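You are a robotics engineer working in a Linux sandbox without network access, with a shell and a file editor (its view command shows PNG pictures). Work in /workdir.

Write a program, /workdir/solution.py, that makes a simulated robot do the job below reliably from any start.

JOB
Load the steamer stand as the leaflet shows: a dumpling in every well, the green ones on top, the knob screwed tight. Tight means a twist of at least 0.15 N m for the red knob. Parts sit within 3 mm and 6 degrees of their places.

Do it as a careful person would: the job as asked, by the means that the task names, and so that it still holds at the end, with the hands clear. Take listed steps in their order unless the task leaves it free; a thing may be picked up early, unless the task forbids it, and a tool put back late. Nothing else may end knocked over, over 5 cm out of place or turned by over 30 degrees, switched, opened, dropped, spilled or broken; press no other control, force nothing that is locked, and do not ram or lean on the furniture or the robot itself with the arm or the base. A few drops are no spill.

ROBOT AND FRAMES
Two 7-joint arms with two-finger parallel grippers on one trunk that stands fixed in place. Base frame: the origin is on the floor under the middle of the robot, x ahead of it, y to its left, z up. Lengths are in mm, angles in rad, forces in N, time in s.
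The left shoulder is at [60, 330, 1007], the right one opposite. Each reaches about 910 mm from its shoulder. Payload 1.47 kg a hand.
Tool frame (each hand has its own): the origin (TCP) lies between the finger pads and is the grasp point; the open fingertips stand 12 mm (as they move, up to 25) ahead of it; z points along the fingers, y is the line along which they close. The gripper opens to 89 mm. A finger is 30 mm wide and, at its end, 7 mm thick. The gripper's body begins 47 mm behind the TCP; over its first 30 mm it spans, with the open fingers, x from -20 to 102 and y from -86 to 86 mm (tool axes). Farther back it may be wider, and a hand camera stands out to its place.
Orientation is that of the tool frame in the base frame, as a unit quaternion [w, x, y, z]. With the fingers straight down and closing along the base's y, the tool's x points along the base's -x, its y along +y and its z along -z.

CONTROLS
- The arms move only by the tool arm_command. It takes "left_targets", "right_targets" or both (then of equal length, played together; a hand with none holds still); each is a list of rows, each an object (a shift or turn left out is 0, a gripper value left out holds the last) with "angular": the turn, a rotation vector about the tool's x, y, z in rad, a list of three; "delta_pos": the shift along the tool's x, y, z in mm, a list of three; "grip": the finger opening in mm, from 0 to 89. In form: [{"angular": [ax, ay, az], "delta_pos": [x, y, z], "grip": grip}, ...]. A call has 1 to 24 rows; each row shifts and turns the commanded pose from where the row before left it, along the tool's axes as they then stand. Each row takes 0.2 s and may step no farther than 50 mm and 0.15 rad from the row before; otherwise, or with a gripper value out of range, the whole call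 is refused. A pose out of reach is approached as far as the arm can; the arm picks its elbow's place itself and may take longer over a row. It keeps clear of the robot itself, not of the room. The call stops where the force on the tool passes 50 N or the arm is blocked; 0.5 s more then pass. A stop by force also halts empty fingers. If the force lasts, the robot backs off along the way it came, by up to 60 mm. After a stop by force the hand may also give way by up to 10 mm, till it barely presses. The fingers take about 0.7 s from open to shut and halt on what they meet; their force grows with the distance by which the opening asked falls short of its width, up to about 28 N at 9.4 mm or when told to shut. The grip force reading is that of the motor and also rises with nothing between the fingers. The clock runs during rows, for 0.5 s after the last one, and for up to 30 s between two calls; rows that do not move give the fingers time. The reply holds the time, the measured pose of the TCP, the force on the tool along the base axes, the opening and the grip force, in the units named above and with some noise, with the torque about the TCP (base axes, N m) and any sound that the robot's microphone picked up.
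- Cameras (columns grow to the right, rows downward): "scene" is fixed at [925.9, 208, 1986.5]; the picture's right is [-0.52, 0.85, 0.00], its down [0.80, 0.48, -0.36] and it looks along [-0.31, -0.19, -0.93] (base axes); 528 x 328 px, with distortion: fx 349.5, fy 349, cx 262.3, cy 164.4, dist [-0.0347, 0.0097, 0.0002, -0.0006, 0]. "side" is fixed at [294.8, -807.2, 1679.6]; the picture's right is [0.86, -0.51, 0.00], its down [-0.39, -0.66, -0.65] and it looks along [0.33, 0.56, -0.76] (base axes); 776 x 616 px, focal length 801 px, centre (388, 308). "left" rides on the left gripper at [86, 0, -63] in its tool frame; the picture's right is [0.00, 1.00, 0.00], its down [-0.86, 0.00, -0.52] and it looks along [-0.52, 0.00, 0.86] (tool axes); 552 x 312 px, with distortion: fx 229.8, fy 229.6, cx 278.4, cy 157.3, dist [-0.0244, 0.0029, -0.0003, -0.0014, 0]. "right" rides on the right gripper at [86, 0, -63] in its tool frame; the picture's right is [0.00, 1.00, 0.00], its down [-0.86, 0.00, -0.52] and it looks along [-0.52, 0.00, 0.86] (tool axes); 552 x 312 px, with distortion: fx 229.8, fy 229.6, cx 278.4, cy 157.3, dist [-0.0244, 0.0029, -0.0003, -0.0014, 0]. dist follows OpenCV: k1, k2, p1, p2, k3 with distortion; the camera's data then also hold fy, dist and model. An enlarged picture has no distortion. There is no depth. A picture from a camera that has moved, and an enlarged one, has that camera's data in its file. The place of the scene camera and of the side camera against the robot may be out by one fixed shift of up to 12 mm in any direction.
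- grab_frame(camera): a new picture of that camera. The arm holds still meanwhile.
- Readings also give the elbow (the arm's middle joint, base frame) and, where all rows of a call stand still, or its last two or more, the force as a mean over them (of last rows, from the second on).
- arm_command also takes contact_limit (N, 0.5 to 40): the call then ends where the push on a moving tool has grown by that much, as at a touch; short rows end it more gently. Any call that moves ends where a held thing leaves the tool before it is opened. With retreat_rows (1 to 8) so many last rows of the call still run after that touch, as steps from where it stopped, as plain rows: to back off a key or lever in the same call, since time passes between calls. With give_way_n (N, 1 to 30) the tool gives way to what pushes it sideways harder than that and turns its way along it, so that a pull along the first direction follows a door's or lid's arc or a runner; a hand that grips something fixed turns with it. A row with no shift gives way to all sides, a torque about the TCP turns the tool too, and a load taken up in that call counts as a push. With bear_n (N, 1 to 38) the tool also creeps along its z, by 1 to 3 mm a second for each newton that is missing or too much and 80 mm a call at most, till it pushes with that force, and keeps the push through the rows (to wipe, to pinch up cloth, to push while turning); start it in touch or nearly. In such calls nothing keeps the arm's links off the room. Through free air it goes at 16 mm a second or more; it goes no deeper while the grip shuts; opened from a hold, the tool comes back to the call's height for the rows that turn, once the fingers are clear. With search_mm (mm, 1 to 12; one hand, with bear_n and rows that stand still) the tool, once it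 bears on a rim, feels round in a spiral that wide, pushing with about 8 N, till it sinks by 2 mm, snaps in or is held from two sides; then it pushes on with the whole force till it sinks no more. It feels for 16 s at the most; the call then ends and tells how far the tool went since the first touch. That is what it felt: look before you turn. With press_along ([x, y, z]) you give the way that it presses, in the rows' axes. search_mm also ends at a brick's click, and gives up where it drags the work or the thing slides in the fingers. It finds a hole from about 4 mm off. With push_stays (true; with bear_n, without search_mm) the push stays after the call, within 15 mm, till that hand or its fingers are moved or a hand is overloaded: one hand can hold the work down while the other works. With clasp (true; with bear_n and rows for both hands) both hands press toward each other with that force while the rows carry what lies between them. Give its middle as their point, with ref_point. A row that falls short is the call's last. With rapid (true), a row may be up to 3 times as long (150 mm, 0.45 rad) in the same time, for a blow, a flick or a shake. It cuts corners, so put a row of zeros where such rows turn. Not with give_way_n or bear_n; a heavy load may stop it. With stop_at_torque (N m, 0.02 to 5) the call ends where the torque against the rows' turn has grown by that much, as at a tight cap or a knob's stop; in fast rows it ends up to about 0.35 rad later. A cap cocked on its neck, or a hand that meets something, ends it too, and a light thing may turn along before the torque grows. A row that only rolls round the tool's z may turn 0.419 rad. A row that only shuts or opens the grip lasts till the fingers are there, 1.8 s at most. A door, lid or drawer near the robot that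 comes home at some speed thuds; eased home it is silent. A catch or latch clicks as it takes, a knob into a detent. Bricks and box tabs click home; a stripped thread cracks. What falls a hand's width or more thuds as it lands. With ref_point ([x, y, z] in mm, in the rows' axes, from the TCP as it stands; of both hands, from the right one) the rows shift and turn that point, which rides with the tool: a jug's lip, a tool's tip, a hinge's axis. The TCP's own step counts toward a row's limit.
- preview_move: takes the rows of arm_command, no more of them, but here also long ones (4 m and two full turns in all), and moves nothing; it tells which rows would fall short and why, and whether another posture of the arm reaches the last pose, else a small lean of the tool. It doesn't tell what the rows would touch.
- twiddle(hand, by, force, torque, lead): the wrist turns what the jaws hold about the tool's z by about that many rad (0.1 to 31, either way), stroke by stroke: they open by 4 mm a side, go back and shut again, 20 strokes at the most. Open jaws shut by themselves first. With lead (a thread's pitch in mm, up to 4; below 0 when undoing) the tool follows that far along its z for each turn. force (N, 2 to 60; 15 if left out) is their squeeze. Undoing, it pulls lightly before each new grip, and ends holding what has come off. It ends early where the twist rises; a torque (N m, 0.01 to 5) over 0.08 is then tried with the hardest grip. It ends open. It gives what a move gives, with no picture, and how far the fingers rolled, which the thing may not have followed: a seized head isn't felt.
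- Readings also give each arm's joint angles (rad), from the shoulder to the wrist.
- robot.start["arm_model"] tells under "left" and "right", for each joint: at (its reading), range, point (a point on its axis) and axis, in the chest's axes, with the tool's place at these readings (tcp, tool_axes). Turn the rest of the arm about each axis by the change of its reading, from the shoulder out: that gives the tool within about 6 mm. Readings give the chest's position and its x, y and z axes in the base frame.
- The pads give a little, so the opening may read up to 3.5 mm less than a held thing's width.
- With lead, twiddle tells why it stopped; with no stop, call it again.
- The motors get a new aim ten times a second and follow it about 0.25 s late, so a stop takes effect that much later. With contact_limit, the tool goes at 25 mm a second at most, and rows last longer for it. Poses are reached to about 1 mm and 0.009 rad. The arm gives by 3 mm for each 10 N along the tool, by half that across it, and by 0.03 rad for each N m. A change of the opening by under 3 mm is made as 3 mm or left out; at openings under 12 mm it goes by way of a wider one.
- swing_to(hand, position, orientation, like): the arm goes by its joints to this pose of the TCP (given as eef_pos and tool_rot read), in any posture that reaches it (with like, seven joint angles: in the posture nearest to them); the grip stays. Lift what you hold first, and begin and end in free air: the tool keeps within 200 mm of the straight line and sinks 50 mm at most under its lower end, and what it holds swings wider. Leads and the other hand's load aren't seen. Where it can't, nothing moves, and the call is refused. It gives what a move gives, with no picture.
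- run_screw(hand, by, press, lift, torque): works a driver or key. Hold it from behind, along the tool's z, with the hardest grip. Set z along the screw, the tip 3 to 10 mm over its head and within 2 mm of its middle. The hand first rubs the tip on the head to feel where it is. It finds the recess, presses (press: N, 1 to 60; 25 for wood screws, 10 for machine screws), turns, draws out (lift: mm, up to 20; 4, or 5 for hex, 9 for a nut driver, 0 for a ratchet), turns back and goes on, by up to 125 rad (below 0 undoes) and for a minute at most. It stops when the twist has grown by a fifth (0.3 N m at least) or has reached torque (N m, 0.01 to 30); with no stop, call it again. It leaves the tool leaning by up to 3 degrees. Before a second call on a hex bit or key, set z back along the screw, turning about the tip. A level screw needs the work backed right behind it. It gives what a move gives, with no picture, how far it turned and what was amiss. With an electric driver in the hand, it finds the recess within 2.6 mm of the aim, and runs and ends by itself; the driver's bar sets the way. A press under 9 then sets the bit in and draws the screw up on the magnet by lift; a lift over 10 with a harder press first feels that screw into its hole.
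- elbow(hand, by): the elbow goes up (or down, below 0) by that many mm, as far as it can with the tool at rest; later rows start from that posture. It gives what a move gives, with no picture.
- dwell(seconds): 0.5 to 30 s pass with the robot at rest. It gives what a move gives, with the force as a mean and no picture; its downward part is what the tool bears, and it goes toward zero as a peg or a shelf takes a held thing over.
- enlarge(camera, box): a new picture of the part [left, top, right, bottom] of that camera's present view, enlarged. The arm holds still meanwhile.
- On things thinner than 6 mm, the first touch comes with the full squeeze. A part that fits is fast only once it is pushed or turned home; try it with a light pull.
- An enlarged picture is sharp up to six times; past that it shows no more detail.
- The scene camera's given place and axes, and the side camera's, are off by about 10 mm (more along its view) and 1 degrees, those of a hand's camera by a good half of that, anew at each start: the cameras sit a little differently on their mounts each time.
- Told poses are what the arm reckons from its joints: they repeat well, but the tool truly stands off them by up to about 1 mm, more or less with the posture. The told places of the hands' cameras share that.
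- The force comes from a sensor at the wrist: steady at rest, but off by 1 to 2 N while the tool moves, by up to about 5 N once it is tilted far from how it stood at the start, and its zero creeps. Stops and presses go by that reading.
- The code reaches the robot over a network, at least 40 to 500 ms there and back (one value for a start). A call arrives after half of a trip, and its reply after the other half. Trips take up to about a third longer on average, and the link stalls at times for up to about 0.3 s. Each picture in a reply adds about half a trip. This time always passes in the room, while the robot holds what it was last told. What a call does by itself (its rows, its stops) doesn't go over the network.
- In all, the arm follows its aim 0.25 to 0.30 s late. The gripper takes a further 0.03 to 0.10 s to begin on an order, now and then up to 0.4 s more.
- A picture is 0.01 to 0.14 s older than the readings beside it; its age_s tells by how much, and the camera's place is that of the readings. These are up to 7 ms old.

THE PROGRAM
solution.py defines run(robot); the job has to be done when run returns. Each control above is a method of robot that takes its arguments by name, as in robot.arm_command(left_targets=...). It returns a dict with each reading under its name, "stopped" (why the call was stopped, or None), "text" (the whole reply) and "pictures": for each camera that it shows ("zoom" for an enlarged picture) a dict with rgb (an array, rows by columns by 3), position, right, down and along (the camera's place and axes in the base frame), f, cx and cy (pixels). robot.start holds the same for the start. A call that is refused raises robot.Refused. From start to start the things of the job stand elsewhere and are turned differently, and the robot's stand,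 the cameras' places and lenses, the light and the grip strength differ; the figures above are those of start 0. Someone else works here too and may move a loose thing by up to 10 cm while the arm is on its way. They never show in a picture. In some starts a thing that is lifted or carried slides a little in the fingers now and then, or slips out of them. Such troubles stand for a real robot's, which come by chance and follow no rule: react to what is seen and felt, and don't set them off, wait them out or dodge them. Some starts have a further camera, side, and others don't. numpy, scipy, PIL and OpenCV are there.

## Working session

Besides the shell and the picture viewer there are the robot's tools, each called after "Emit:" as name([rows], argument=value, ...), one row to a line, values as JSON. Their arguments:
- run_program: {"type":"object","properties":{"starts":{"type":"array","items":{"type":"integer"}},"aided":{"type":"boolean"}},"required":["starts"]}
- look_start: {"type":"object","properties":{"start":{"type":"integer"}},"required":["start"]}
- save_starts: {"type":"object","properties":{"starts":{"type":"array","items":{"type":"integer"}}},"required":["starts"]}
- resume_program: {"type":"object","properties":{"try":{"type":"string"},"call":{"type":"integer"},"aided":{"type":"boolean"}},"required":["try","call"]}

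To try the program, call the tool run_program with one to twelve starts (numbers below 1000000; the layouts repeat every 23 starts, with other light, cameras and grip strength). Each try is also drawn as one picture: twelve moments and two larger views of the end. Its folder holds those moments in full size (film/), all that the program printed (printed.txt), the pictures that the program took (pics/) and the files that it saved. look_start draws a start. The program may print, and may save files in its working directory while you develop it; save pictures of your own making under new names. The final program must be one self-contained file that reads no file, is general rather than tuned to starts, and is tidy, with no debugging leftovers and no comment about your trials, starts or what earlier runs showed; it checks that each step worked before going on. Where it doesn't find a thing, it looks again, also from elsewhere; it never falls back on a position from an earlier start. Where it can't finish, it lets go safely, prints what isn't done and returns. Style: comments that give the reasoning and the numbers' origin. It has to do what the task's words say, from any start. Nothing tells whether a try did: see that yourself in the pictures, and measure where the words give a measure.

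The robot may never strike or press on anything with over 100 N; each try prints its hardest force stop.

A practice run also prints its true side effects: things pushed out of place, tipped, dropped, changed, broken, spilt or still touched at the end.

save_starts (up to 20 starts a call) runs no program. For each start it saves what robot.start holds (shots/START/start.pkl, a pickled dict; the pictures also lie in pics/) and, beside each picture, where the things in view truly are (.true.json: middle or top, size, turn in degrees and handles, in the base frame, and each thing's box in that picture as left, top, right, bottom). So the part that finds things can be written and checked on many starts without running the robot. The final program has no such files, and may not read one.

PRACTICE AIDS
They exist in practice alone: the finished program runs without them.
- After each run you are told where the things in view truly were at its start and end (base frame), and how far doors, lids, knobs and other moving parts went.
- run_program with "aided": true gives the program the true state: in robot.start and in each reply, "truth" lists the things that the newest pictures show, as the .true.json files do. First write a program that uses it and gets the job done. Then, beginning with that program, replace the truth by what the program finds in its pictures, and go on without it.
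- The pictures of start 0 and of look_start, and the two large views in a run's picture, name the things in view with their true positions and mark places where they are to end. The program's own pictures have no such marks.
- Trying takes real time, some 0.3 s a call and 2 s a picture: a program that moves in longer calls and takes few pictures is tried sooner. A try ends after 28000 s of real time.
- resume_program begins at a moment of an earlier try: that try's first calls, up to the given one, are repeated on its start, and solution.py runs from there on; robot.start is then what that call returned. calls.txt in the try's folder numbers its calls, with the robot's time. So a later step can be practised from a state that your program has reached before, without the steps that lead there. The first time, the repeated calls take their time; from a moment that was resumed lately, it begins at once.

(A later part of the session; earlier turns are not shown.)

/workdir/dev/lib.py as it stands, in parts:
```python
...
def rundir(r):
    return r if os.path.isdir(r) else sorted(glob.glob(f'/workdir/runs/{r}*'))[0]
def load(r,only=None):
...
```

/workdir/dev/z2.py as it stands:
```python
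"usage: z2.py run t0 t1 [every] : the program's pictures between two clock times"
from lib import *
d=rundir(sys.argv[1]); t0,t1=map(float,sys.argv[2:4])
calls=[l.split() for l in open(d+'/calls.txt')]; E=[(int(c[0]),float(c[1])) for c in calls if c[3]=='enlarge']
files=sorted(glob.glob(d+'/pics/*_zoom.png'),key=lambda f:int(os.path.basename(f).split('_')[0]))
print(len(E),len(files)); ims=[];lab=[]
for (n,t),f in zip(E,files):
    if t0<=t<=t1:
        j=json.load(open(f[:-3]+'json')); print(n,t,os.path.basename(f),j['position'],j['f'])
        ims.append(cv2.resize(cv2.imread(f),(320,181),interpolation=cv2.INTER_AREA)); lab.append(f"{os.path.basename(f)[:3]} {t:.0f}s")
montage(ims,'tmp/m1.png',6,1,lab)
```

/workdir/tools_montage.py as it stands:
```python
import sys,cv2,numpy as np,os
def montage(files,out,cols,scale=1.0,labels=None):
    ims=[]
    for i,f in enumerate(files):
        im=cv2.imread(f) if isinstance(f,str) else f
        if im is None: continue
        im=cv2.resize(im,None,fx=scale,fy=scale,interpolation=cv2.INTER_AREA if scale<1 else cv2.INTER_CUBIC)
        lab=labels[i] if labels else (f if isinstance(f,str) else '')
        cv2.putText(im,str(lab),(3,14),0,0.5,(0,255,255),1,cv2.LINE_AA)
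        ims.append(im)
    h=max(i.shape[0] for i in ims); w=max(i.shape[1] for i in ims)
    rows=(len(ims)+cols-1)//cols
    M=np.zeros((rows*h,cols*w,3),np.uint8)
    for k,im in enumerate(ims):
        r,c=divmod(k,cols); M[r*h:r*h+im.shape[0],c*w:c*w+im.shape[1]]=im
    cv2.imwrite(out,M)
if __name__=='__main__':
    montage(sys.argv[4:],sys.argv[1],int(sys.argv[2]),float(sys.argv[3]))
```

View /workdir/tmp/m1.png

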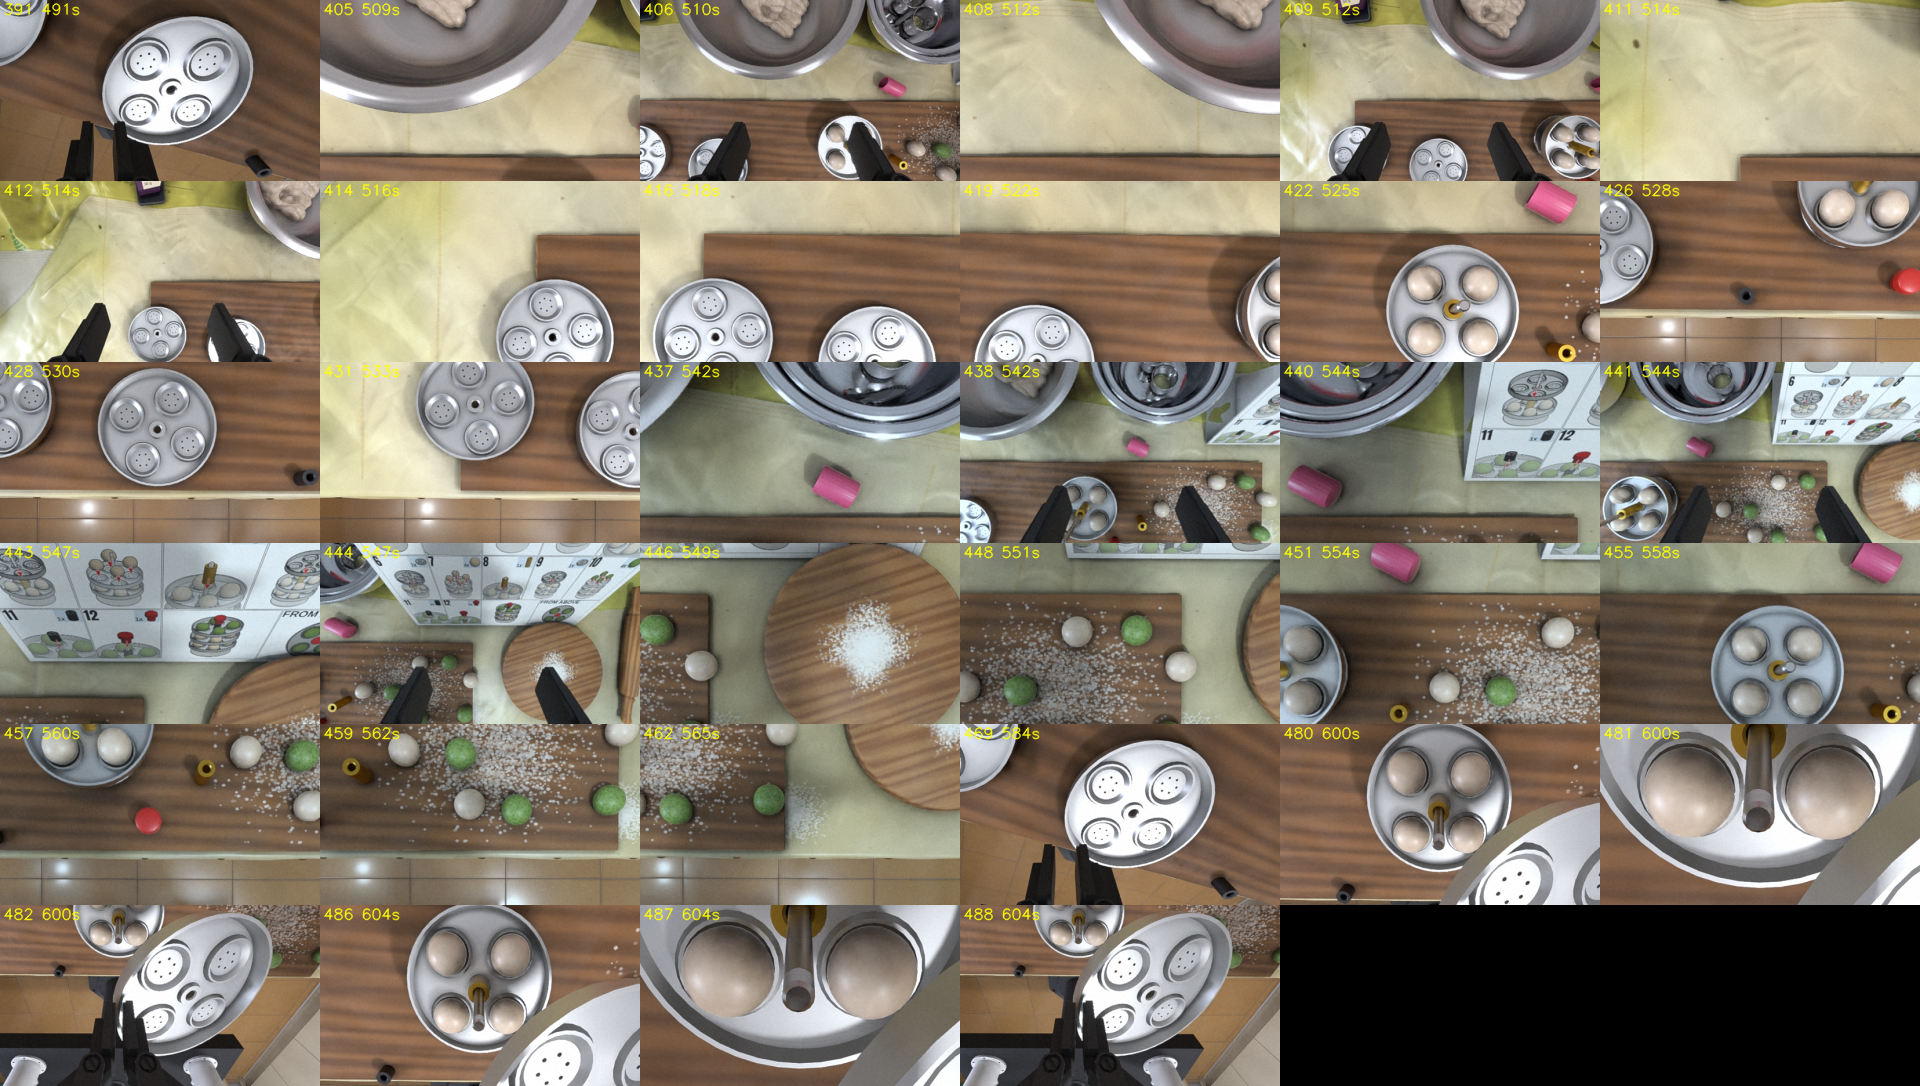

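```bash
cd /workdir && cat src/b_arm.py | sed -n 1,260p
```

```text
# ----------------------------------------------------------------------------------------------
# The gripper's shape (tool frame) and the arms' motion
# ----------------------------------------------------------------------------------------------
def fingertip(gap):
    """Tool z of the fingertips: they swing on 55 mm links, from 25 at the most to 12 when wide open."""
    return math.sqrt(55.0 ** 2 - (gap / 2 - 9.3) ** 2) - 30.0


def finger_boxes(gap):
    """Both fingers with their links, as rows of x, y and z limits."""
    y, z = gap / 2, fingertip(gap)
    one = [(-16, 16, y, y + 6.5, z - 41, z),           # pad and blade
           (-9, 9, y + 6.5, y + 14, z - 50, z - 8),    # backing
           (-14, 14, y, y + 19, z - 70, z - 39),       # knuckle
           (-8, 8, y, y + 35, -80, z - 50),            # outer link
           (-8, 8, y, y + 52, -85, z - 60)]
    return np.array(one + [(a, b, -d, -c, e, f) for a, b, c, d, e, f in one], float)


def corners(boxes):
    return np.stack([boxes[..., [i, 2 + j, 4 + k]] for i in (0, 1) for j in (0, 1) for k in (0, 1)], -2)


BODY_BOXES = np.array([(-23, 23, -53, 53, -77, -47), (-31, 31, -53, 53, -110, -77),
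                       (-39, 39, -55, 50, -200, -110), (-48, 48, -48, 48, -300, -190),
                       (-57, -33, -19, 19, -125, -82),                                   # counterweight
                       (76, 104, -22, 22, -100, -63), (90, 114, -22, 22, -102, -75),     # camera
                       (38, 80, -9, 9, -132, -95)], float)                               # its bracket


def hand_boxes(gap):
    return np.concatenate([finger_boxes(gap), BODY_BOXES])


class Arm:
    """One arm.  Rows shift the commanded pose, so that pose is tracked here in p and R."""

    # From arm_model: joint 6 lies 247 mm behind the TCP and 76 mm aside, at most 649 mm from the shoulder.
    WRIST_BACK, WRIST_ASIDE, STRETCH = 247.0, 76.0, 649.0
    SWING_HEIGHT = 1120.0      # a swing may sink by 50 mm and turn the hand over, and has to miss the rod

    def __init__(self, robot, name):
        self.robot, self.name = robot, name
        self.side = 1 if name == "left" else -1
        self.shoulder = np.array(robot.start["chest position"]) + robot.start["arm_model"][name]["point"][0]
        self.read(robot.start)
        self.p, self.R = self.at, self.at_R
        self.rest = np.array([560.0, self.side * 600, 1030])      # above everything, where the other arm never comes
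        self.opening = 89.0
        self.held = None       # the part in the fingers, in the tool frame
        self.jaws = None       # the openings that go with it
        self.way_out = None    # while it works among things, the place to which it can safely draw back
        self.jammed = False    # whether it has fallen short of a pose since it last took up its usual posture
        self.dead_ends = []    # the poses that it set out for in vain
        self.camera = Camera(self)

    def read(self, reply):
        get = lambda key: reply[f"{self.name}_{key}"]
        w, x, y, z = get("tool_rot")
        self.at, self.at_R = np.array(get("eef_pos"), float), Rotation.from_quat([x, y, z, w]).as_matrix()
        self.force, self.joints = np.array(get("wrist_force"), float), np.array(get("joint angles"))
        self.gap, self.squeeze = get("finger_gap"), get("grasp_force")
        self.clock = reply["clock"]  #DBG
        if reply.get("truth"): LOG.append(('truth', reply["truth"]))  #DBG
        return reply

    # ---- what the arm can do ----
    def wrist(self, p, R):
        """Joint 6's place with the arm at its longest, for one pose or a stack of them."""
        z = R[..., 2]
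        foot = p - self.WRIST_BACK * z
        to_shoulder = self.shoulder - foot
        return foot + self.WRIST_ASIDE * unit(to_shoulder - (to_shoulder * z).sum(-1, keepdims=True) * z)

    def slack(self, p, R):
        """How much of the arm's length is left over."""
        return self.STRETCH - np.linalg.norm(self.wrist(p, R) - self.shoulder, axis=-1)

    def tucked(self, p, R, spare=8):
        """These places, drawn in towards the shoulder as far as need be: a straight elbow hardly follows."""
        for _ in range(3):
            p = p + unit((self.shoulder - p) * [1, 1, 0]) * np.maximum(spare - self.slack(p, R), 0)[..., None]
        return p

    def clear_of_trunk(self, wrist):
        return (wrist[..., 0] > 230) & (np.linalg.norm(wrist - self.shoulder, axis=-1) > 270)

    def twist(self, p, R):
        """The tool's roll in degrees, 0..360.  Joint 7 ends at 0 and 360, where the camera faces the shoulder."""
        level = np.swapaxes(swing(-R[..., 2]), -1, -2) @ R
        return (bearing(-level[..., 0]) - bearing(p - self.shoulder)) % 360

    def roll_room(self, p, R):
        """Degrees left before joint 7's end, reckoned both from above and along the tool."""
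        to_shoulder = apply(np.swapaxes(R, -1, -2), self.shoulder - p)
        return np.minimum(abs(wrap(self.twist(p, R))), abs(bearing(to_shoulder)))

    def present_twist(self):
        """The commanded twist, on the side of joint 7's end where the joint really is."""
        by_joint = 180 + self.side * math.degrees(self.joints[6])
        return by_joint + wrap(self.twist(self.p, self.R) - by_joint)

    def sweep(self, start, twist, p, R):
        """Poses from start (a pose with this twist) to p, R, rolling the way round that joint 7 allows."""
        p0, R0 = start
        lean0, lean1 = (Rotation.from_matrix(swing(-r[:, 2])).as_rotvec() for r in (R0, R))
        roll = self.twist(p, R) - twist
        count = math.ceil(max(np.linalg.norm(p - p0) / 22, abs(roll) / 4, np.linalg.norm(lean1 - lean0) / 0.07, 1))
        t = np.arange(1, count + 1) / count
        ps = p0 + np.outer(t, p - p0)
        yaws = twist + roll * t + bearing(ps - self.shoulder)
        return ps, Rotation.from_rotvec(lean0 + np.outer(t, lean1 - lean0)).as_matrix() @ attitude(yaws)

    def row(self, p, R):
        return {"delta_pos": (self.R.T @ (p - self.p)).tolist(),
                "angular": Rotation.from_matrix(self.R.T @ R).as_rotvec().tolist()}

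    def reaches(self, p, R):
        """Whether it can go straight to a pose from its present posture."""
        return "fall short" not in self.robot.preview_move(**{self.name + "_targets": [self.row(p, R)]})["text"]

    # ---- moving ----
    def send(self, rows, **options):
        """Play rows, 24 to a call.  True if they ended at a touch that was asked for."""
        for i in range(0, len(rows), 24):
            reply = self.read(self.robot.arm_command(**{self.name + "_targets": rows[i:i + 24]}, **options))
            if reply["stopped"] or "out of reach" in reply["text"]:
                dbg('   !!', self.name, str(reply["stopped"])[:110], [l[:150] for l in reply["text"].split('\n') if 'out of reach' in l], self.at, self.force)  #DBG
                self.p, self.R = self.at, self.at_R
                if not reply["stopped"]:
                    self.jammed = True
                    raise Stuck("a pose was out of reach")
                if "as much as was asked" in str(reply["stopped"]):
                    return True
                if "left the tool" not in str(reply["stopped"]):
                    raise Bumped(reply["stopped"])
                # Fingers that rebound from their aim set this stop off as well.
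                if self.held and not self.grips():
                    self.held = None
                    raise Slipped("a part slipped out of the fingers")
                if any("delta_pos" in row for row in rows):
                    raise Halted
        return False

    def follow(self, ps, Rs, step=49.0, rest=0, grip=None, **options):
        """Run through these poses in rows of at most `step` mm and 0.149 rad, then `rest` still rows."""
        ps, Rs = np.array([self.p, *ps]), Rotation.from_matrix([self.R, *Rs])
        turns = (Rs[:-1].inv() * Rs[1:]).as_rotvec()
        cost = np.maximum(np.linalg.norm(np.diff(ps, axis=0), axis=1) / step, np.linalg.norm(turns, axis=1) / 0.149)
        along = np.r_[0, np.cumsum(cost + 1e-9)]
        rows = []
        for t in np.linspace(0, along[-1], math.ceil(along[-1]) + 1)[1:]:
            i = min(np.searchsorted(along, t), len(cost)) - 1
            part = (t - along[i]) / (along[i + 1] - along[i])
            p, R = ps[i] + part * (ps[i + 1] - ps[i]), (Rs[i] * Rotation.from_rotvec(part * turns[i])).as_matrix()
            rows.append(self.row(p, R))
            self.p, self.R = p, R
        if grip is not None:
            rows[0]["grip"] = self.opening = float(grip)
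        try:
            return self.send(rows + [{}] * rest, **options)
        except Halted:       # go on from the stretch on which the hand stands
            away = np.linalg.norm(ps - self.p, axis=1)
            i = 1 + np.argmin(away[:-1] + away[1:] - np.linalg.norm(np.diff(ps, axis=0), axis=1))
            return self.follow(ps[i:], Rs[i:].as_matrix(), step, rest, **options)

    def line(self, p, R=None, **options):
        return self.follow([p], [self.R if R is None else R], **options)

    def settle(self):
        """In some postures the arm stays 3 or 4 mm short of its aim.  Its readings show that, so make it up."""
        dbg('   settle', self.at - self.p, end=' ')  #DBG
        for _ in range(2):
            if np.linalg.norm(self.at - self.p) > 0.7:
                aim, self.p = self.p, self.at
                self.line(aim, rest=1)
                dbg(self.at - self.p, end=' ')  #DBG
        dbg()  #DBG

    def creep(self, p, step=2.5, limit=3.5):
        """Feel the way to p; False if something is in the way.  The moving sensor errs by up to 2 N,
        so a touch counts only if it comes again at the same place."""
        way, touched = unit(p - self.p), None
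        while self.line(p, step=step, contact_limit=limit):
            if touched is not None and (self.at - touched) @ way < 2:
                return False
            touched = self.at
            self.line(touched - 3 * way)
        return True

    def fly(self, p, R):
        """Straight to a pose, or as near to it as the arm reaches; for heights where nothing stands."""
        ps, Rs = self.sweep((self.p, self.R), self.present_twist(), self.tucked(p, R), R)
        self.follow(self.tucked(ps, Rs), Rs, rest=2)
        self.lift_elbow()

    def lift_elbow(self):
        """The elbow drifts sideways as the hand moves about, which in time winds joint 1 up to its end."""
        if 0.4 < abs(self.joints[2]) < 2.7:
            self.read(self.robot.elbow(hand=self.name, by=150))

    @property
    def parked(self):
        return np.linalg.norm(self.p - self.rest) < 5

    @property
    def cramped(self):
        """Whether the shoulder or the wrist has turned over, or a joint is near the end of its range."""
        return self.jammed or abs(self.joints[[0, 2, 4]]).max() > 1.9 or self.joints[5] < 0 or abs(self.joints[6]) > 3

    def retire(self):
        """From a safe height to the resting place, and into the posture that arm_model gives for it."""
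        try:
            if not self.parked:
                self.fly(self.rest, attitude(180))
        except Stuck:
            with suppress(Stuck):
                self.line(self.tucked(np.r_[self.p[:2], self.SWING_HEIGHT], self.R))
        if abs(self.joints[2]) > 0.4 or self.cramped or not self.parked:
            self.read(self.robot.swing_to(hand=self.name, position=self.rest.tolist(), orientation=[0, 1, 0, 0],
                                          like=[-0.5, 0.27, 0, 1.53, 0, 1.34, -0.5]))
            self.p, self.R, self.jammed = self.at, self.at_R, False

    def grip(self, opening):
        self.opening = float(opening)
        self.send([{"grip": self.opening}])

    def see_held(self):
        """How the part sits in the fingers now (it may have slid, and a plate droops); None if it isn't seen."""
        kind, guess = self.held.kind, self.held.carried(self.at, self.at_R)
        if kind is PLATE:
            view = self.camera.shoot([0, 60, 300, 312] if self.held.centre[1] < 0 else [252, 60, 552, 312])
            fit = fit_vents([view], guess, (5, 3, 8, 8, 8), 16)
            found = fit.match >= 8
        else:
            view = self.camera.shoot_at(guess.centre, max(kind.radius, kind.height / 2) + 10)
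            squash = 1 - self.gap / (2 * kind.radius) if kind in DUMPLINGS else 0
            guess.frame = (np.eye(3) - squash * np.outer(self.at_R[:, 1], self.at_R[:, 1])) @ guess.frame
            fit = fit_outline([view], guess, (3, 0.4, 3, 6), axes=self.at_R)
            fit.frame = swing(unit(fit.axis))
            found = fit.match > 0.4
        held = fit.seen_from(self.at, self.at_R)
        dbg('  held', held.centre, 'moved', held.centre - self.held.centre, 'turn', np.degrees(np.cross(self.held.axis, held.axis)), round(fit.match, 2), self.gap, off(fit)); LOG.append(('fit', 'held', [view.n], pack(fit), true(fit)))  #DBG
        return held if found else None

    def grips(self):
        """Whether the fingers, once at rest, are closed on the part that they should hold."""
        for _ in range(8):       # on a soft thing they may bounce for a few seconds
            gap, squeeze = self.gap, self.squeeze
            self.read(self.robot.dwell(seconds=0.5))
            if abs(self.gap - gap) < 0.5 and abs(self.squeeze - squeeze) < 1:
                break
        if abs(self.gap - self.jaws.width) > 4:
            return False
        # Empty fingers read up to 0.5 N, and at times a dumpling reads no more.
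        return squeeze + self.squeeze > 2 or self.see_held() is not None

    def boxes(self, gap):
        """The hand at this gap, with what it holds."""
        if self.held is None:
```

```bash
cd /workdir && cat > dev/z4.py <<'EOF'
from lib import *
d=rundir('056_start224')
files=sorted(glob.glob(d+'/pics/*_zoom.png'),key=lambda f:int(os.path.basename(f).split('_')[0]))
ims=[];lab=[]
for f in files:
    j=json.load(open(f[:-3]+'json'))
    n=int(os.path.basename(f).split('_')[0])
    if 260<j['f']<290 and (n<490 or n>608) or n==469:
        print(n,j['f'],j['position']); ims.append(cv2.imread(f)); lab.append(str(n))
print([i.shape for i in ims])
montage([cv2.resize(i,(736,416)) for i in ims],'tmp/m1.png',2,1,lab)
EOF
python3 dev/z4.py; cat dev/lib.py | head -60
```

```text
141 283.9 [539.4, 173.9, 933.5]
156 275.2 [626.8, 38.2, 1090.1]
162 275.2 [550.1, 75.5, 1019.9]
171 287.0 [549.0, 75.6, 966.5]
469 293.9 [619.2, 405.9, 930.0]
482 275.2 [677.3, -10.5, 1087.7]
488 275.2 [677.3, -10.5, 1087.6]
612 275.2 [677.3, -10.5, 1087.6]
[(315, 552, 3), (315, 552, 3), (315, 552, 3), (315, 552, 3), (315, 552, 3), (315, 552, 3), (315, 552, 3), (315, 552, 3)]
import sys,glob,json,pickle,types,os
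sys.path.insert(0,'/workdir')
from tools_montage import montage
import numpy as np, cv2
def code():
    m=types.ModuleType('sol'); sys.modules['sol']=m
    src=''.join(open(f).read() for f in sorted(glob.glob('/workdir/src/*.py')))
    open('/workdir/tmp/all.py','w').write(src)
    exec(compile(src,'/workdir/tmp/all.py','exec'),m.__dict__); return m
S=code()
def rundir(r):
    return r if os.path.isdir(r) else sorted(glob.glob(f'/workdir/runs/{r}*'))[0]
def load(r,only=None):
    "views of a run"
    d=rundir(r); L=pickle.load(open(d+'/log.pkl','rb')); files=sorted(glob.glob(d+'/pics/*_zoom.png'),key=lambda f:int(os.path.basename(f).split('_')[0])); V=[]
    for n,(e,f) in enumerate(zip([e[1] for e in L if e[0]=='pic'],files)):
        if only is not None and n not in only: V.append(None); continue
        pic=json.load(open(f[:-3]+'json')); pic['rgb']=cv2.imread(f)[...,::-1].copy()
        cam=types.SimpleNamespace(told_place=e['told'],place=e['place'],axes=e['axes'],tint=e.get('tint',np.array([.3,-.3,4.4])),pad_give=1.5)
        v=S.View(pic,cam,e['gap']); v.meta=e; v.n=n; V.append(v)
    for e in L:
        if e[0]=='cover' and e[1]<len(V) and V[e[1]] is not None: V[e[1]].covered=cv2.imdecode(e[2],0).astype(np.float32)
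    return V,L
def bgr(v): return v.picture['rgb'][...,::-1].copy()
def truth(start):
    T={}
    for f in glob.glob(f'/workdir/shots/{start%23}/pics/*.true.json'):
        for t in json.load(open(f))['things']: T[t['name'],tuple(t['centre'])]=t
    return list(T.values())

def draw(im,v,thing,col=(0,255,255),k=1):
    P,uv,n=S.outline(v,thing)
    for p in uv: cv2.circle(im,tuple((((p+.5)*k-.5)*16).round().astype(int)),10,col,-1,cv2.LINE_AA,4)
    a=(v.project(np.array([thing.centre,thing.centre+thing.axis*15]))*k).astype(int); cv2.line(im,tuple(a[0]),tuple(a[1]),col,1,cv2.LINE_AA)
    return im
RUNS=['014_start1','014_start4','014_start8','014_start10','015_start25','015_start28','015_start32','015_start41','015_start42','015_start44']
def survey(r):
    V,L=load('runs/'+r); V=[v for v in V if v.meta['by'].endswith('/run')]
    for h in('left','right'):
        W=[v for v in V if v.meta['hand']==h]; cam=W[0].camera
        for v in W: v.camera=cam
        S.measure_tint(cam,[v for v in W if v.C[0]>500])
    return V

def states(r): return [e[1] for e in pickle.load(open(rundir(r)+'/log.pkl','rb')) if e[0]=='state']
def job(state):
    j=S.Job(types.SimpleNamespace(start=pickle.load(open('/workdir/shots/0/start.pkl','rb')))); S.restore(j,state); return j
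def scans(r):
    "list of (zoom views, wide views) for each survey of a job run"
    L=pickle.load(open(rundir(r)+'/log.pkl','rb')); P=[e[1] for e in L if e[0]=='pic']
    idx=[i for i,e in enumerate(P) if e['by'].split('/')[-1] in('scan','get_bearings')]
    V,_=load(r,set(idx)); out=[]
    for i in idx:
        if not out or i-last>5: out.append(([],[]))
        last=i; out[-1][int(V[i].f<300)].append(V[i])
    for Z,W in out:
        for h in('left','right'):
            A=[v for v in Z+W if v.meta['hand']==h]
            if not A: continue
            for v in A: v.camera=A[-1].camera
```

View /workdir/tmp/m1.png

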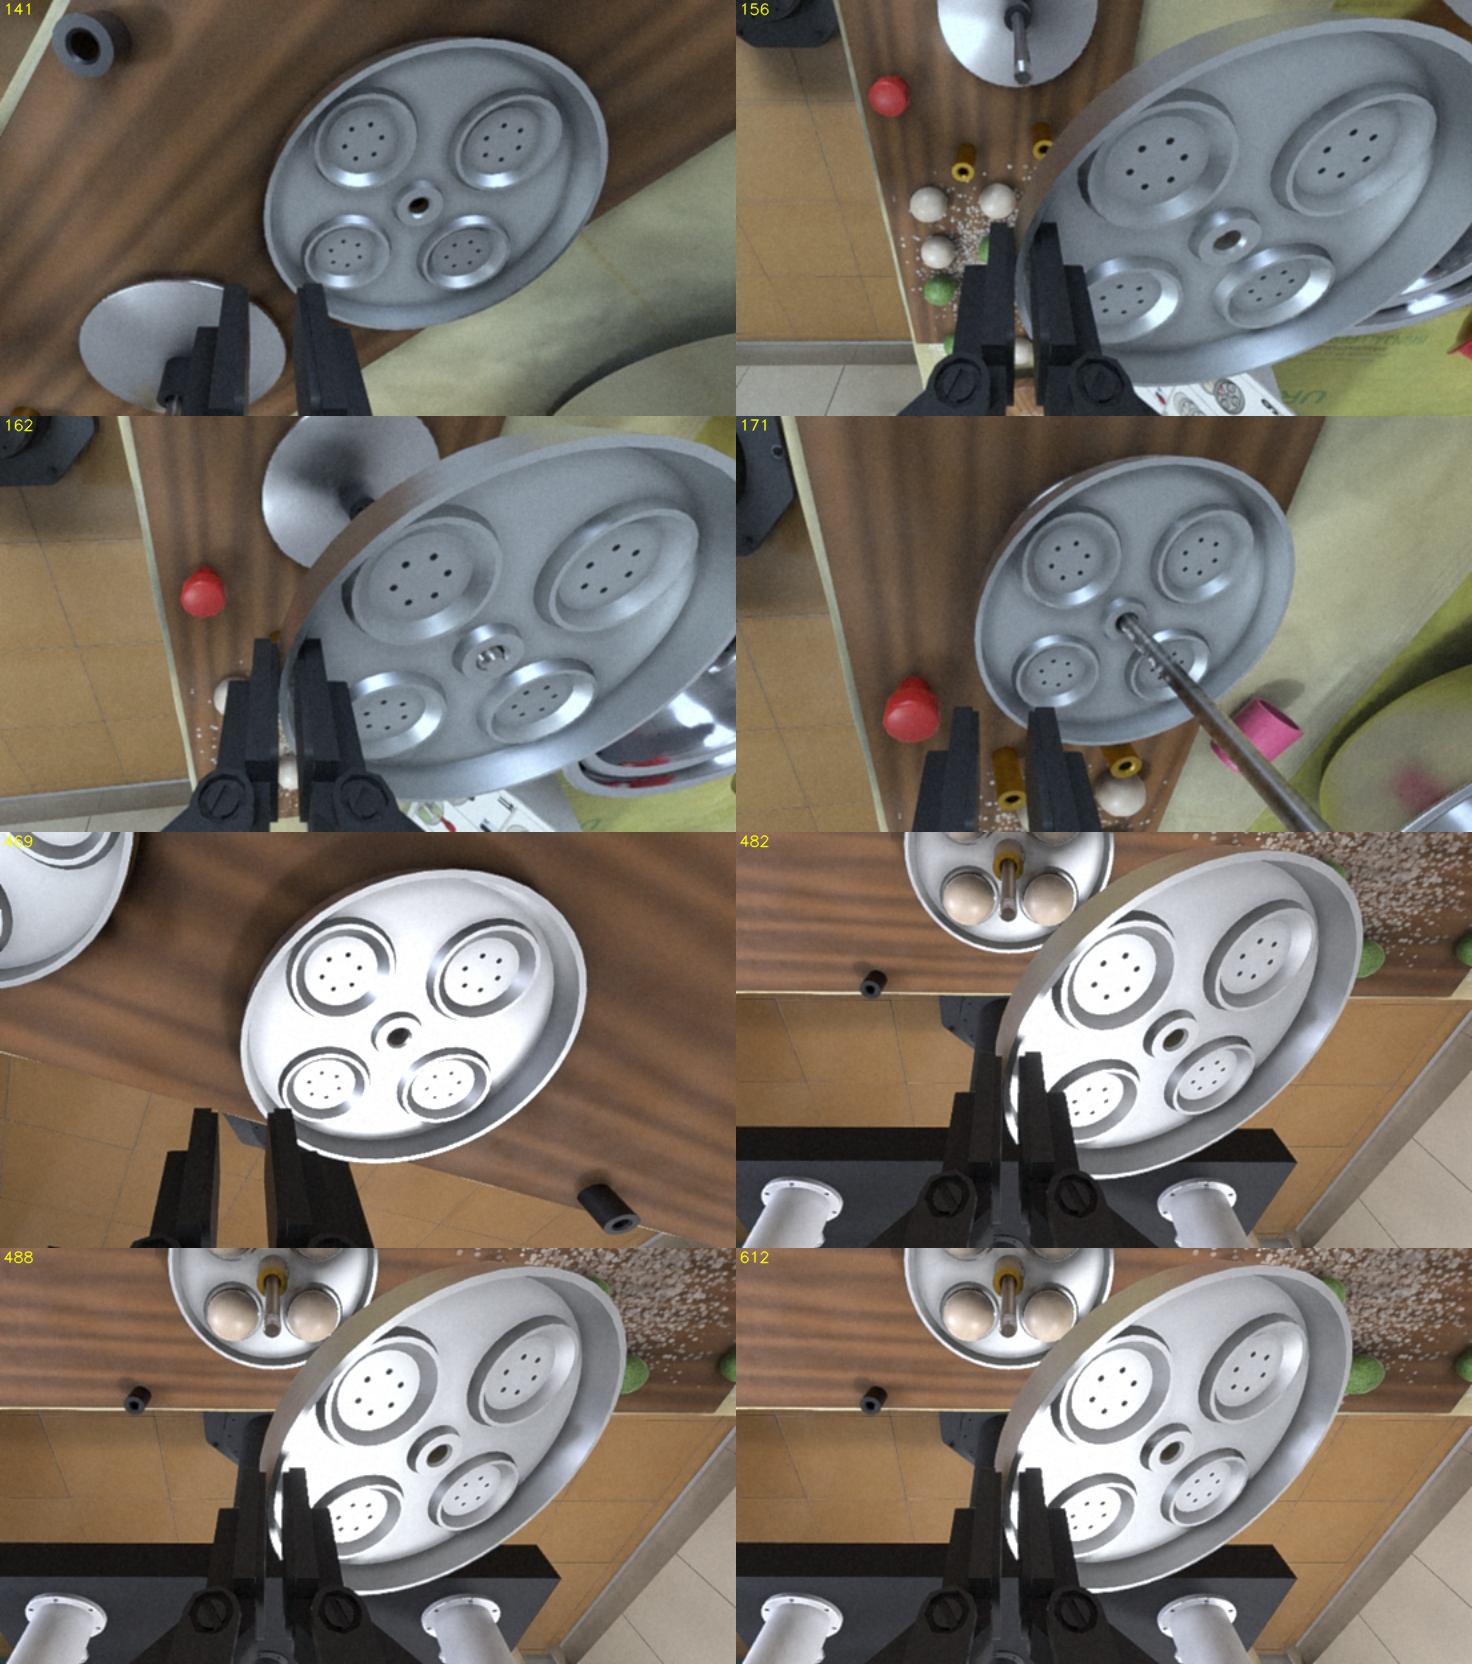

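View /workdir/runs/056_start232/film.png

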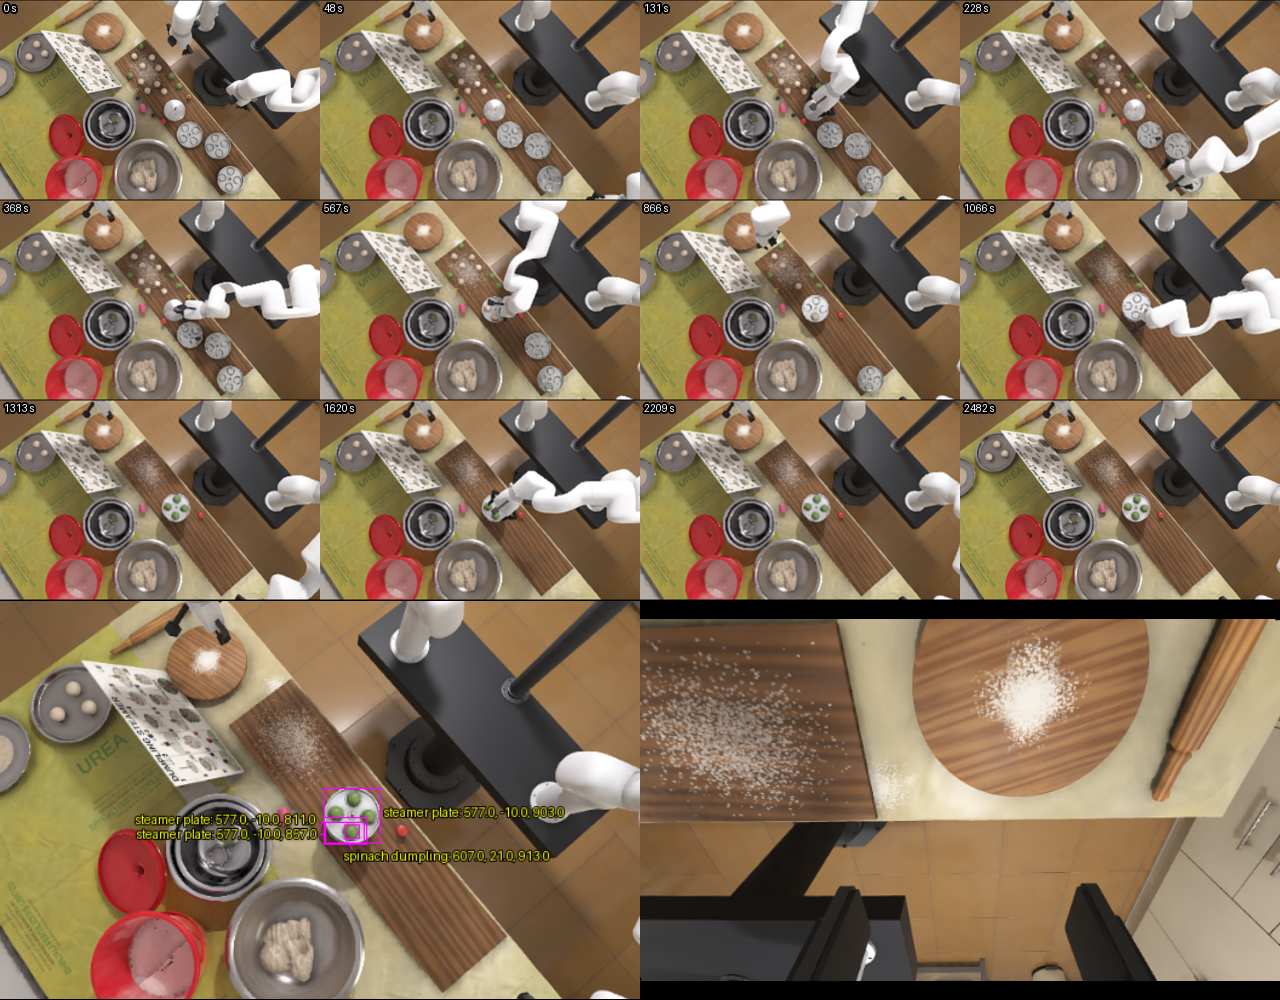

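```bash
cd /workdir && sed -n 260,290p src/b_arm.py; cat src/f_plan.py
```

```text
        if self.held is None:
            return hand_boxes(gap)
        shell = self.held.place(self.held.kind.shell)
        return np.vstack([hand_boxes(gap), np.c_[shell.min(0), shell.max(0)].ravel()])


# ----------------------------------------------------------------------------------------------
# Choosing how to hold a part and how to get there
# ----------------------------------------------------------------------------------------------
@dataclass
class Grip:
    top: float          # height above the part's foot up to which its sides are parallel enough to hold
    bites: tuple        # how far below that the fingertips may reach
    waist: float        # the height at which it is widest
    width: float        # the gap that reads while it is held
    closed: float       # the opening to ask for
    opening: float      # the opening that passes it


# A dumpling dents from 7 N on; an opening of 34 mm squeezes it with about 2 N.
GRIPS = {**dict.fromkeys(DUMPLINGS, Grip(16, (8, 6), 12.5, 34.8, 34, 46)),
         SHORT: Grip(22, (12, 9, 6), 11, 19, 0, 28), LONG: Grip(38, (15, 10, 6), 19, 19, 0, 28),
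         KNOB: Grip(28.5, (12, 8), 23, 30.5, 0, 40), PLATE: Grip(17, (12,), 17, 6, 0, 14)}
ROD_GRIP = Grip(ROD.height, (14,), 0, 7.5, 0, 24)
ROOMY = 6.0        # clearance beyond which more is no better: three times the error of eye and arm together
CLEARANCES = (4, 2, 0.5, -1.5)      # what is settled for, in turn; the hand's model is 1.5 mm oversize
BACK = 70.0        # how far short of its goal the hand halts to look
LOW = 45.0         # how high parts are carried: just over the tallest one, since what falls from high up rolls far


@dataclass(eq=False)
class Hold:
    """A way to hold a part: the fingers close across its axis and lean by `pitch` against it."""
    pitch: float
    height: float       # where the fingertips cross the axis, above the part's centre
    spot: tuple         # that place in the tool frame
    cost: float
    grip: Grip
    endwise: bool = False       # the fingers close along its axis instead

    def poses(self, centres, frames):
        R = frames @ attitude(0, self.pitch) @ turn(UP, 90 * self.endwise)
        return centres + self.height * frames[..., 2] - R @ self.spot, R


def holds_for(kind):
    """The holds worth trying, the plainest and firmest first."""
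    grip = GRIPS[kind]
    tip = fingertip(grip.width)
    if kind is PLATE:       # by the rim, on either side of the hand
        return [Hold(0, grip.top - grip.bites[0] - kind.height / 2, (0, side * 72, tip), 0, grip) for side in (1, -1)]
    holds = []
    for pitch in (0, 10, -10, 20, -20, 28, -28, 34, -36, 40, -44, -52, -60):
        for bite in grip.bites:
            for x in (0, 5, -5, 10, -10):
                # The pad touches along the axis, from the fingertip to the part's top or the pad's side.
                length = min(bite, (14 - x * np.sign(pitch)) / max(abs(math.sin(math.radians(pitch))), 0.01))
                if length >= 5:
                    cost = abs(pitch) / 25 + (x / 10) ** 2 + 2 * (1 - length / grip.bites[0])
                    holds.append(Hold(pitch, grip.top - bite - kind.height / 2, (x, 0, tip), cost, grip))
    if kind is KNOB:        # far up the fingers, for a rod at the end of the arm's reach
        holds += [Hold(0, grip.top - bite - kind.height / 2, (0, 0, tip), bite / 40, grip) for bite in (18, 24)]
    # A part that has fallen over can also be taken round its waist, from any side, to be turned.
    for pitch in (side * angle for angle in (50, 60, 71, 90, 105, 120, 135, 159, 180) for side in (1, -1)):
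        for depth, x in (7, 0), (4, 0), (5, 7), (5, -7):
            cost = 2.5 + (7 - depth) / 4 + abs(x) / 14
            holds.append(Hold(pitch, grip.waist - kind.height / 2, (x, 0, tip - depth), cost, grip))
            if kind in SPACERS and x * pitch > 0 and abs(pitch) < 140:      # or by one end, if the other is hemmed in
                holds.append(Hold(pitch, kind.height / 2 - 5, (x, 0, tip - depth), 4, grip))
    if kind not in DUMPLINGS:       # or between its ends, if something lies close along its side
        ends = replace(grip, width=kind.height - 1, opening=kind.height + 6)
        for x, depth, lean in product((0, 8, -8, 13, -13), (5, 2), (0, 5, -5)):
            cost = 5 + abs(x) / 14 - depth / 5 + abs(lean) / 10
            holds.append(Hold(90 + lean, 0, (x, 0, fingertip(ends.width) - depth), cost, ends, True))
    return sorted(holds, key=lambda hold: hold.cost)


HOLDS = {kind: holds_for(kind) for kind in GRIPS}


def within(columns, low, high):
    return ((columns > low) & (columns < high)).all(-2)


class Room:
    """Answers how much room an arm has in given poses."""

    def __init__(self, table, things):
        self.table = table
        self.points = np.concatenate([table.furniture, table.rim] + [t.place(t.kind.shell) for t in things])
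        self.columns = np.ascontiguousarray(self.points.T, np.float32)

    def clearance(self, arm, ps, Rs, boxes, enough=ROOMY):
        """For each pose, the least distance from these boxes to anything, up to `enough`."""
        tips = ps[:, None] + corners(boxes).reshape(-1, 3) @ np.swapaxes(Rs, 1, 2)
        # Heights are known better than outlines, so the table may come 3 mm closer.
        least = np.minimum((tips[..., 2] - self.table.floor(tips, 3)).min(1) + 3, enough)
        low, high = (boxes[:, k::2].T[..., None].astype(np.float32) for k in (0, 1))
        for start in range(0, len(ps), 24):
            part = slice(start, start + 24)
            span = tips[part].reshape(-1, 3).T[..., None]
            points = self.columns[:, within(self.columns, span.min(1) - enough, span.max(1) + enough)]
            local = np.swapaxes(Rs[part], 1, 2).astype(np.float32) @ (points - ps[part, :, None].astype(np.float32))
            pose, index = np.nonzero(within(local, low.min(1) - enough, high.max(1) + enough))
            local = np.ascontiguousarray(local[pose, :, index].T)[:, None]
            out = np.maximum(low - local, local - high)
            distance = np.sqrt(np.square(np.maximum(out, 0)).sum(0)) + np.minimum(out.max(0), 0)
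            np.minimum.at(least, start + pose, distance.min(0))
        # The wrist and the forearm that rises from it, as two balls.
        wrist = arm.wrist(ps, Rs)
        for centre in wrist, wrist + 110 * unit(unit((arm.shoulder - wrist) * [1, 1, 0]) + 0.6 * UP):
            least = np.minimum(least, self.tall.query(centre, distance_upper_bound=100)[0] - 68)
        return least

    @cached_property
    def tall(self):
        return cKDTree(self.points[self.points[:, 2] > BOARD_Z + 50])

    def hidden(self, thing, eye):
        """The share of a thing that other things hide from an eye."""
        sight = unit(thing.centre - eye)
        offsets = self.points - thing.centre
        offsets = offsets[(offsets @ sight < -5) & (self.points[:, 2] > BOARD_Z)]
        across = (offsets - np.outer(offsets @ sight, sight)) @ swing(sight)[:, :2]
        cells = np.floor(across[np.linalg.norm(across, axis=1) < 22] / 8)
        return min(len(np.unique(cells, axis=0)) / 24, 1)

    def rate(self, arm, ps, Rs, gap, ways, length, least):
        """Marks for working poses that are reached by a straight move of this length; -inf if unfit."""
        slack = np.minimum(arm.slack(ps, Rs), arm.slack(ps - length * ways, Rs))
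        roll, wrist = arm.roll_room(ps, Rs), arm.wrist(ps, Rs)
        fit = (slack > 4) & (roll > 25) & (Rs[:, 2, 2] < -0.4) & arm.clear_of_trunk(wrist)
        room = np.full(len(ps), ROOMY)
        for back in np.r_[0, np.arange(12, length, 24), length]:
            if fit.any():
                clearance = self.clearance(arm, (ps - back * ways)[fit], Rs[fit], hand_boxes(gap))
                room[fit] = np.minimum(room[fit], clearance)
                fit &= room >= least
        marks = room - ROOMY + np.minimum(slack / 40 - 1, 0) + np.minimum(roll / 70 - 1, 0)
        for p, R in arm.dead_ends:       # what lies within an approach's length and 30 degrees of one is shunned
            marks -= 2 * ((np.linalg.norm(ps - p, axis=1) < 2 * BACK) & ((Rs * R).sum((1, 2)) > 2.73))
        return np.where(fit, marks, -np.inf)

    def route(self, arm, p, R, boxes):
        """Three legs to a pose (up, across and down), as low as leaves 12 mm of room on the way."""
        ends = self.clearance(arm, np.array([arm.p, p]), np.array([arm.R, R]), boxes, 12)
        best = (-np.inf, None)
        for level in np.arange(max(arm.p[2], p[2]), 1130, 25):
            for lean in 0, 1:      # straight up and down, or else along the fingers
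                over = [q + (level - q[2]) * (r[:, 2] / r[2, 2] if lean else UP) for q, r in ((arm.p, arm.R), (p, R))]
                over = [arm.tucked(q, r) for q, r in zip(over, (arm.R, R))]
                ps, Rs = arm.sweep((over[0], arm.R), arm.present_twist(), over[1], R)
                legs = [(np.linspace(arm.p, over[0], 8), np.array([arm.R] * 8)), (arm.tucked(ps, Rs), Rs),
                        (np.linspace(over[1], p, 8), np.array([R] * 8))]
                # Close by either end, the room that is there has to do.
                gone = [np.linalg.norm(ps - q, axis=1) for q in (arm.p, p)]
                needs = [min(ends[0], 5) - 1, np.minimum(np.minimum(*(e - 1 + d / 4 for e, d in zip(ends, gone))), 12),
                         min(ends[1], 5) - 1]
                spare = min((self.clearance(arm, *leg, boxes, 12) - need).min() for leg, need in zip(legs, needs))
                if spare >= 0:
                    return legs
                best = max(best, (spare, legs), key=lambda pair: pair[0])
        if best[0] < -8:
            raise Trouble("no free way for the hand")
        return best[1]

    def gate(self, arm, p, R, boxes):
        """The place from which to go level to a pose beside the rod, so that the way there is lowest."""
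        def summit(q):
            try:
                return self.route(arm, q, R, boxes)[1][0][0, 2]
            except Trouble:
                return np.inf

        needs = np.minimum(self.clearance(arm, p[None], R[None], boxes, 10) - 1 + np.linspace(0, 100, 11) / 8, 10)
        gates = [q for q in p + ring(100, 18) if arm.slack(q, R) > 8 and arm.clear_of_trunk(arm.wrist(q, R))
                 and (self.clearance(arm, np.linspace(p, q, 11), np.array([R] * 11), boxes, 10) >= needs).all()]
        return min([p] + sorted(gates, key=lambda q: np.linalg.norm(q - arm.p))[:6], key=summit)

    def kept_low(self, arm, legs, boxes):
        """These legs, no higher anywhere than they need be."""
        ps, Rs = (np.concatenate(column) for column in zip(*legs))
        hanging = -(Rs[:, 2] @ corners(boxes).reshape(-1, 3).T).min(1)
        limit = np.maximum(min(ps[0, 2], ps[-1, 2]), BOARD_Z + LOW + hanging)
        need = 12 + arm.held.kind.radius / 4        # the part may have slid or drooped
        z, free = ps[:, 2].copy(), np.pad(np.ones(len(ps) - 2, bool), 1)
        while (free := free & (z > limit)).any():
            lower = np.maximum(z - 15, limit)
            free[free] = self.clearance(arm, np.c_[ps[:, :2], lower][free], Rs[free], boxes, need) >= need
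            z[free] = lower[free]
        # One climb and one descent, two poses early and late since rows cut corners.
        z = np.minimum(np.maximum.accumulate(z), np.maximum.accumulate(z[::-1])[::-1])
        ps[:, 2] = np.minimum(ps[:, 2], ndimage.maximum_filter1d(z, 5))
        ends = np.cumsum([len(leg[0]) for leg in legs[:-1]])
        return list(zip(np.split(ps, ends), np.split(Rs, ends)))


class Goals:
    """Poses in which a part may be let go: every place with every frame.  The hand comes down by `rise`."""

    def __init__(self, places, frames, rise, final):
        rows = [(place + UP * lift, frame, cost + more) for place, cost in places for frame, lift, more in frames]
        self.centres, self.frames, self.costs = map(np.array, zip(*rows))
        self.rise, self.final = rise, final

    def rate(self, arm, hold, room, least):
        ps, Rs = hold.poses(self.centres, self.frames)
        ways = np.tile(-UP, (len(ps), 1))
        return ps, Rs, room.rate(arm, ps, Rs, hold.grip.opening, ways, self.rise, least) - self.costs


@dataclass(eq=False)
class Plan:
    arm: Arm
    thing: Thing
    hold: Hold
    pick: tuple         # the tool's pose at the part
    way: np.ndarray     # the direction in which it gets there
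    goal: Thing         # the part as it is to be let go
    R: np.ndarray       # the tool's orientation there
    final: bool         # whether that is on the stand
    mark: float


def plan_move(arm, thing, room, goals, least, rng):
    """The best way for an arm to take a part to one of the goals with `least` mm of room, or None."""
    grasps = thing.frame @ turn(UP, np.arange(45, 360, 90) if thing.kind is PLATE else np.arange(0, 360, 15))
    if thing.kind is not PLATE and tilt_of(thing.axis) > 10:       # so that some grasps close exactly level
        grasps = turn(UP, bearing(thing.axis)) @ turn((0, 1, 0), tilt_of(thing.axis)) @ turn(UP, np.arange(0, 360, 15))
    if thing.kind in SPACERS:                                       # either end may go up
        grasps = np.concatenate([grasps, grasps @ turn((1, 0, 0), 180)])
    best = None
    for hold in HOLDS[thing.kind]:
        if best and best.mark > -hold.cost - goals.costs.min() - 0.4:
            break
        if goals.final and thing.kind is KNOB and (hold.pitch or hold.spot[0]):     # it has to turn about the tool's z
            continue
        ps, Rs = hold.poses(thing.centre, grasps)
        ways = np.concatenate([np.tile(-UP, (len(ps), 1)), Rs[:, :, 2]])
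        ps, Rs = np.concatenate([ps, ps]), np.concatenate([Rs, Rs])
        picks = room.rate(arm, ps, Rs, hold.grip.opening, ways, BACK, least)
        picks += (0.1 + thing.misses) * (rng.random(len(ps)) - 1) - 0.2 * (1 + ways[:, 2] > 0.01)
        if picks.max() == -np.inf or best and best.mark > picks.max() - hold.cost - goals.costs.min():
            continue
        qs, Qs, places = goals.rate(arm, hold, room, max(least, 2))
        # Among equals, the pair with the least turn of the wrist between them.
        marks = picks[:, None] + places - abs(arm.twist(ps, Rs)[:, None] - arm.twist(qs, Qs)) / 600 - hold.cost
        i, j = np.unravel_index(marks.argmax(), marks.shape)
        if marks[i, j] > (best.mark if best else -np.inf):
            goal = Thing(thing.kind, goals.centres[j], goals.frames[j])
            best = Plan(arm, thing, hold, (ps[i], Rs[i]), ways[i], goal, Qs[j], goals.final, marks[i, j])
    return best


def redirect(plan, room, goals):
    """The plan with another goal for the part in the hand, or None."""
    _, Qs, marks = goals.rate(plan.arm, plan.hold, room, 2)
    j = marks.argmax()
    goal = Thing(plan.thing.kind, goals.centres[j], goals.frames[j])
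    return replace(plan, goal=goal, R=Qs[j], final=goals.final) if marks[j] > -np.inf else None
```

```bash
cd /workdir && python3 dev/z2.py 056_start232 355 560 | awk '{printf "%s:%s:%s ", $1,$2,substr($3,1,4)}' | fold -w 220
```

```text
566:566: 253:373.7:289_ 259:383.1:295_ 269:399.8:306_ 270:400.0:307_ 271:400.2:308_ 276:407.9:313_ 281:417.8:319_ 285:427.1:323_ 295:441.6:334_ 305:460.8:345_ 315:477.0:355_ 316:477.1:356_ 323:485.5:364_ 333:505.5:374_ 3
46:522.8:388_ 347:522.9:389_ 352:529.2:394_ 357:540.1:400_ 369:558.7:412_ 370:558.9:413_ 
```

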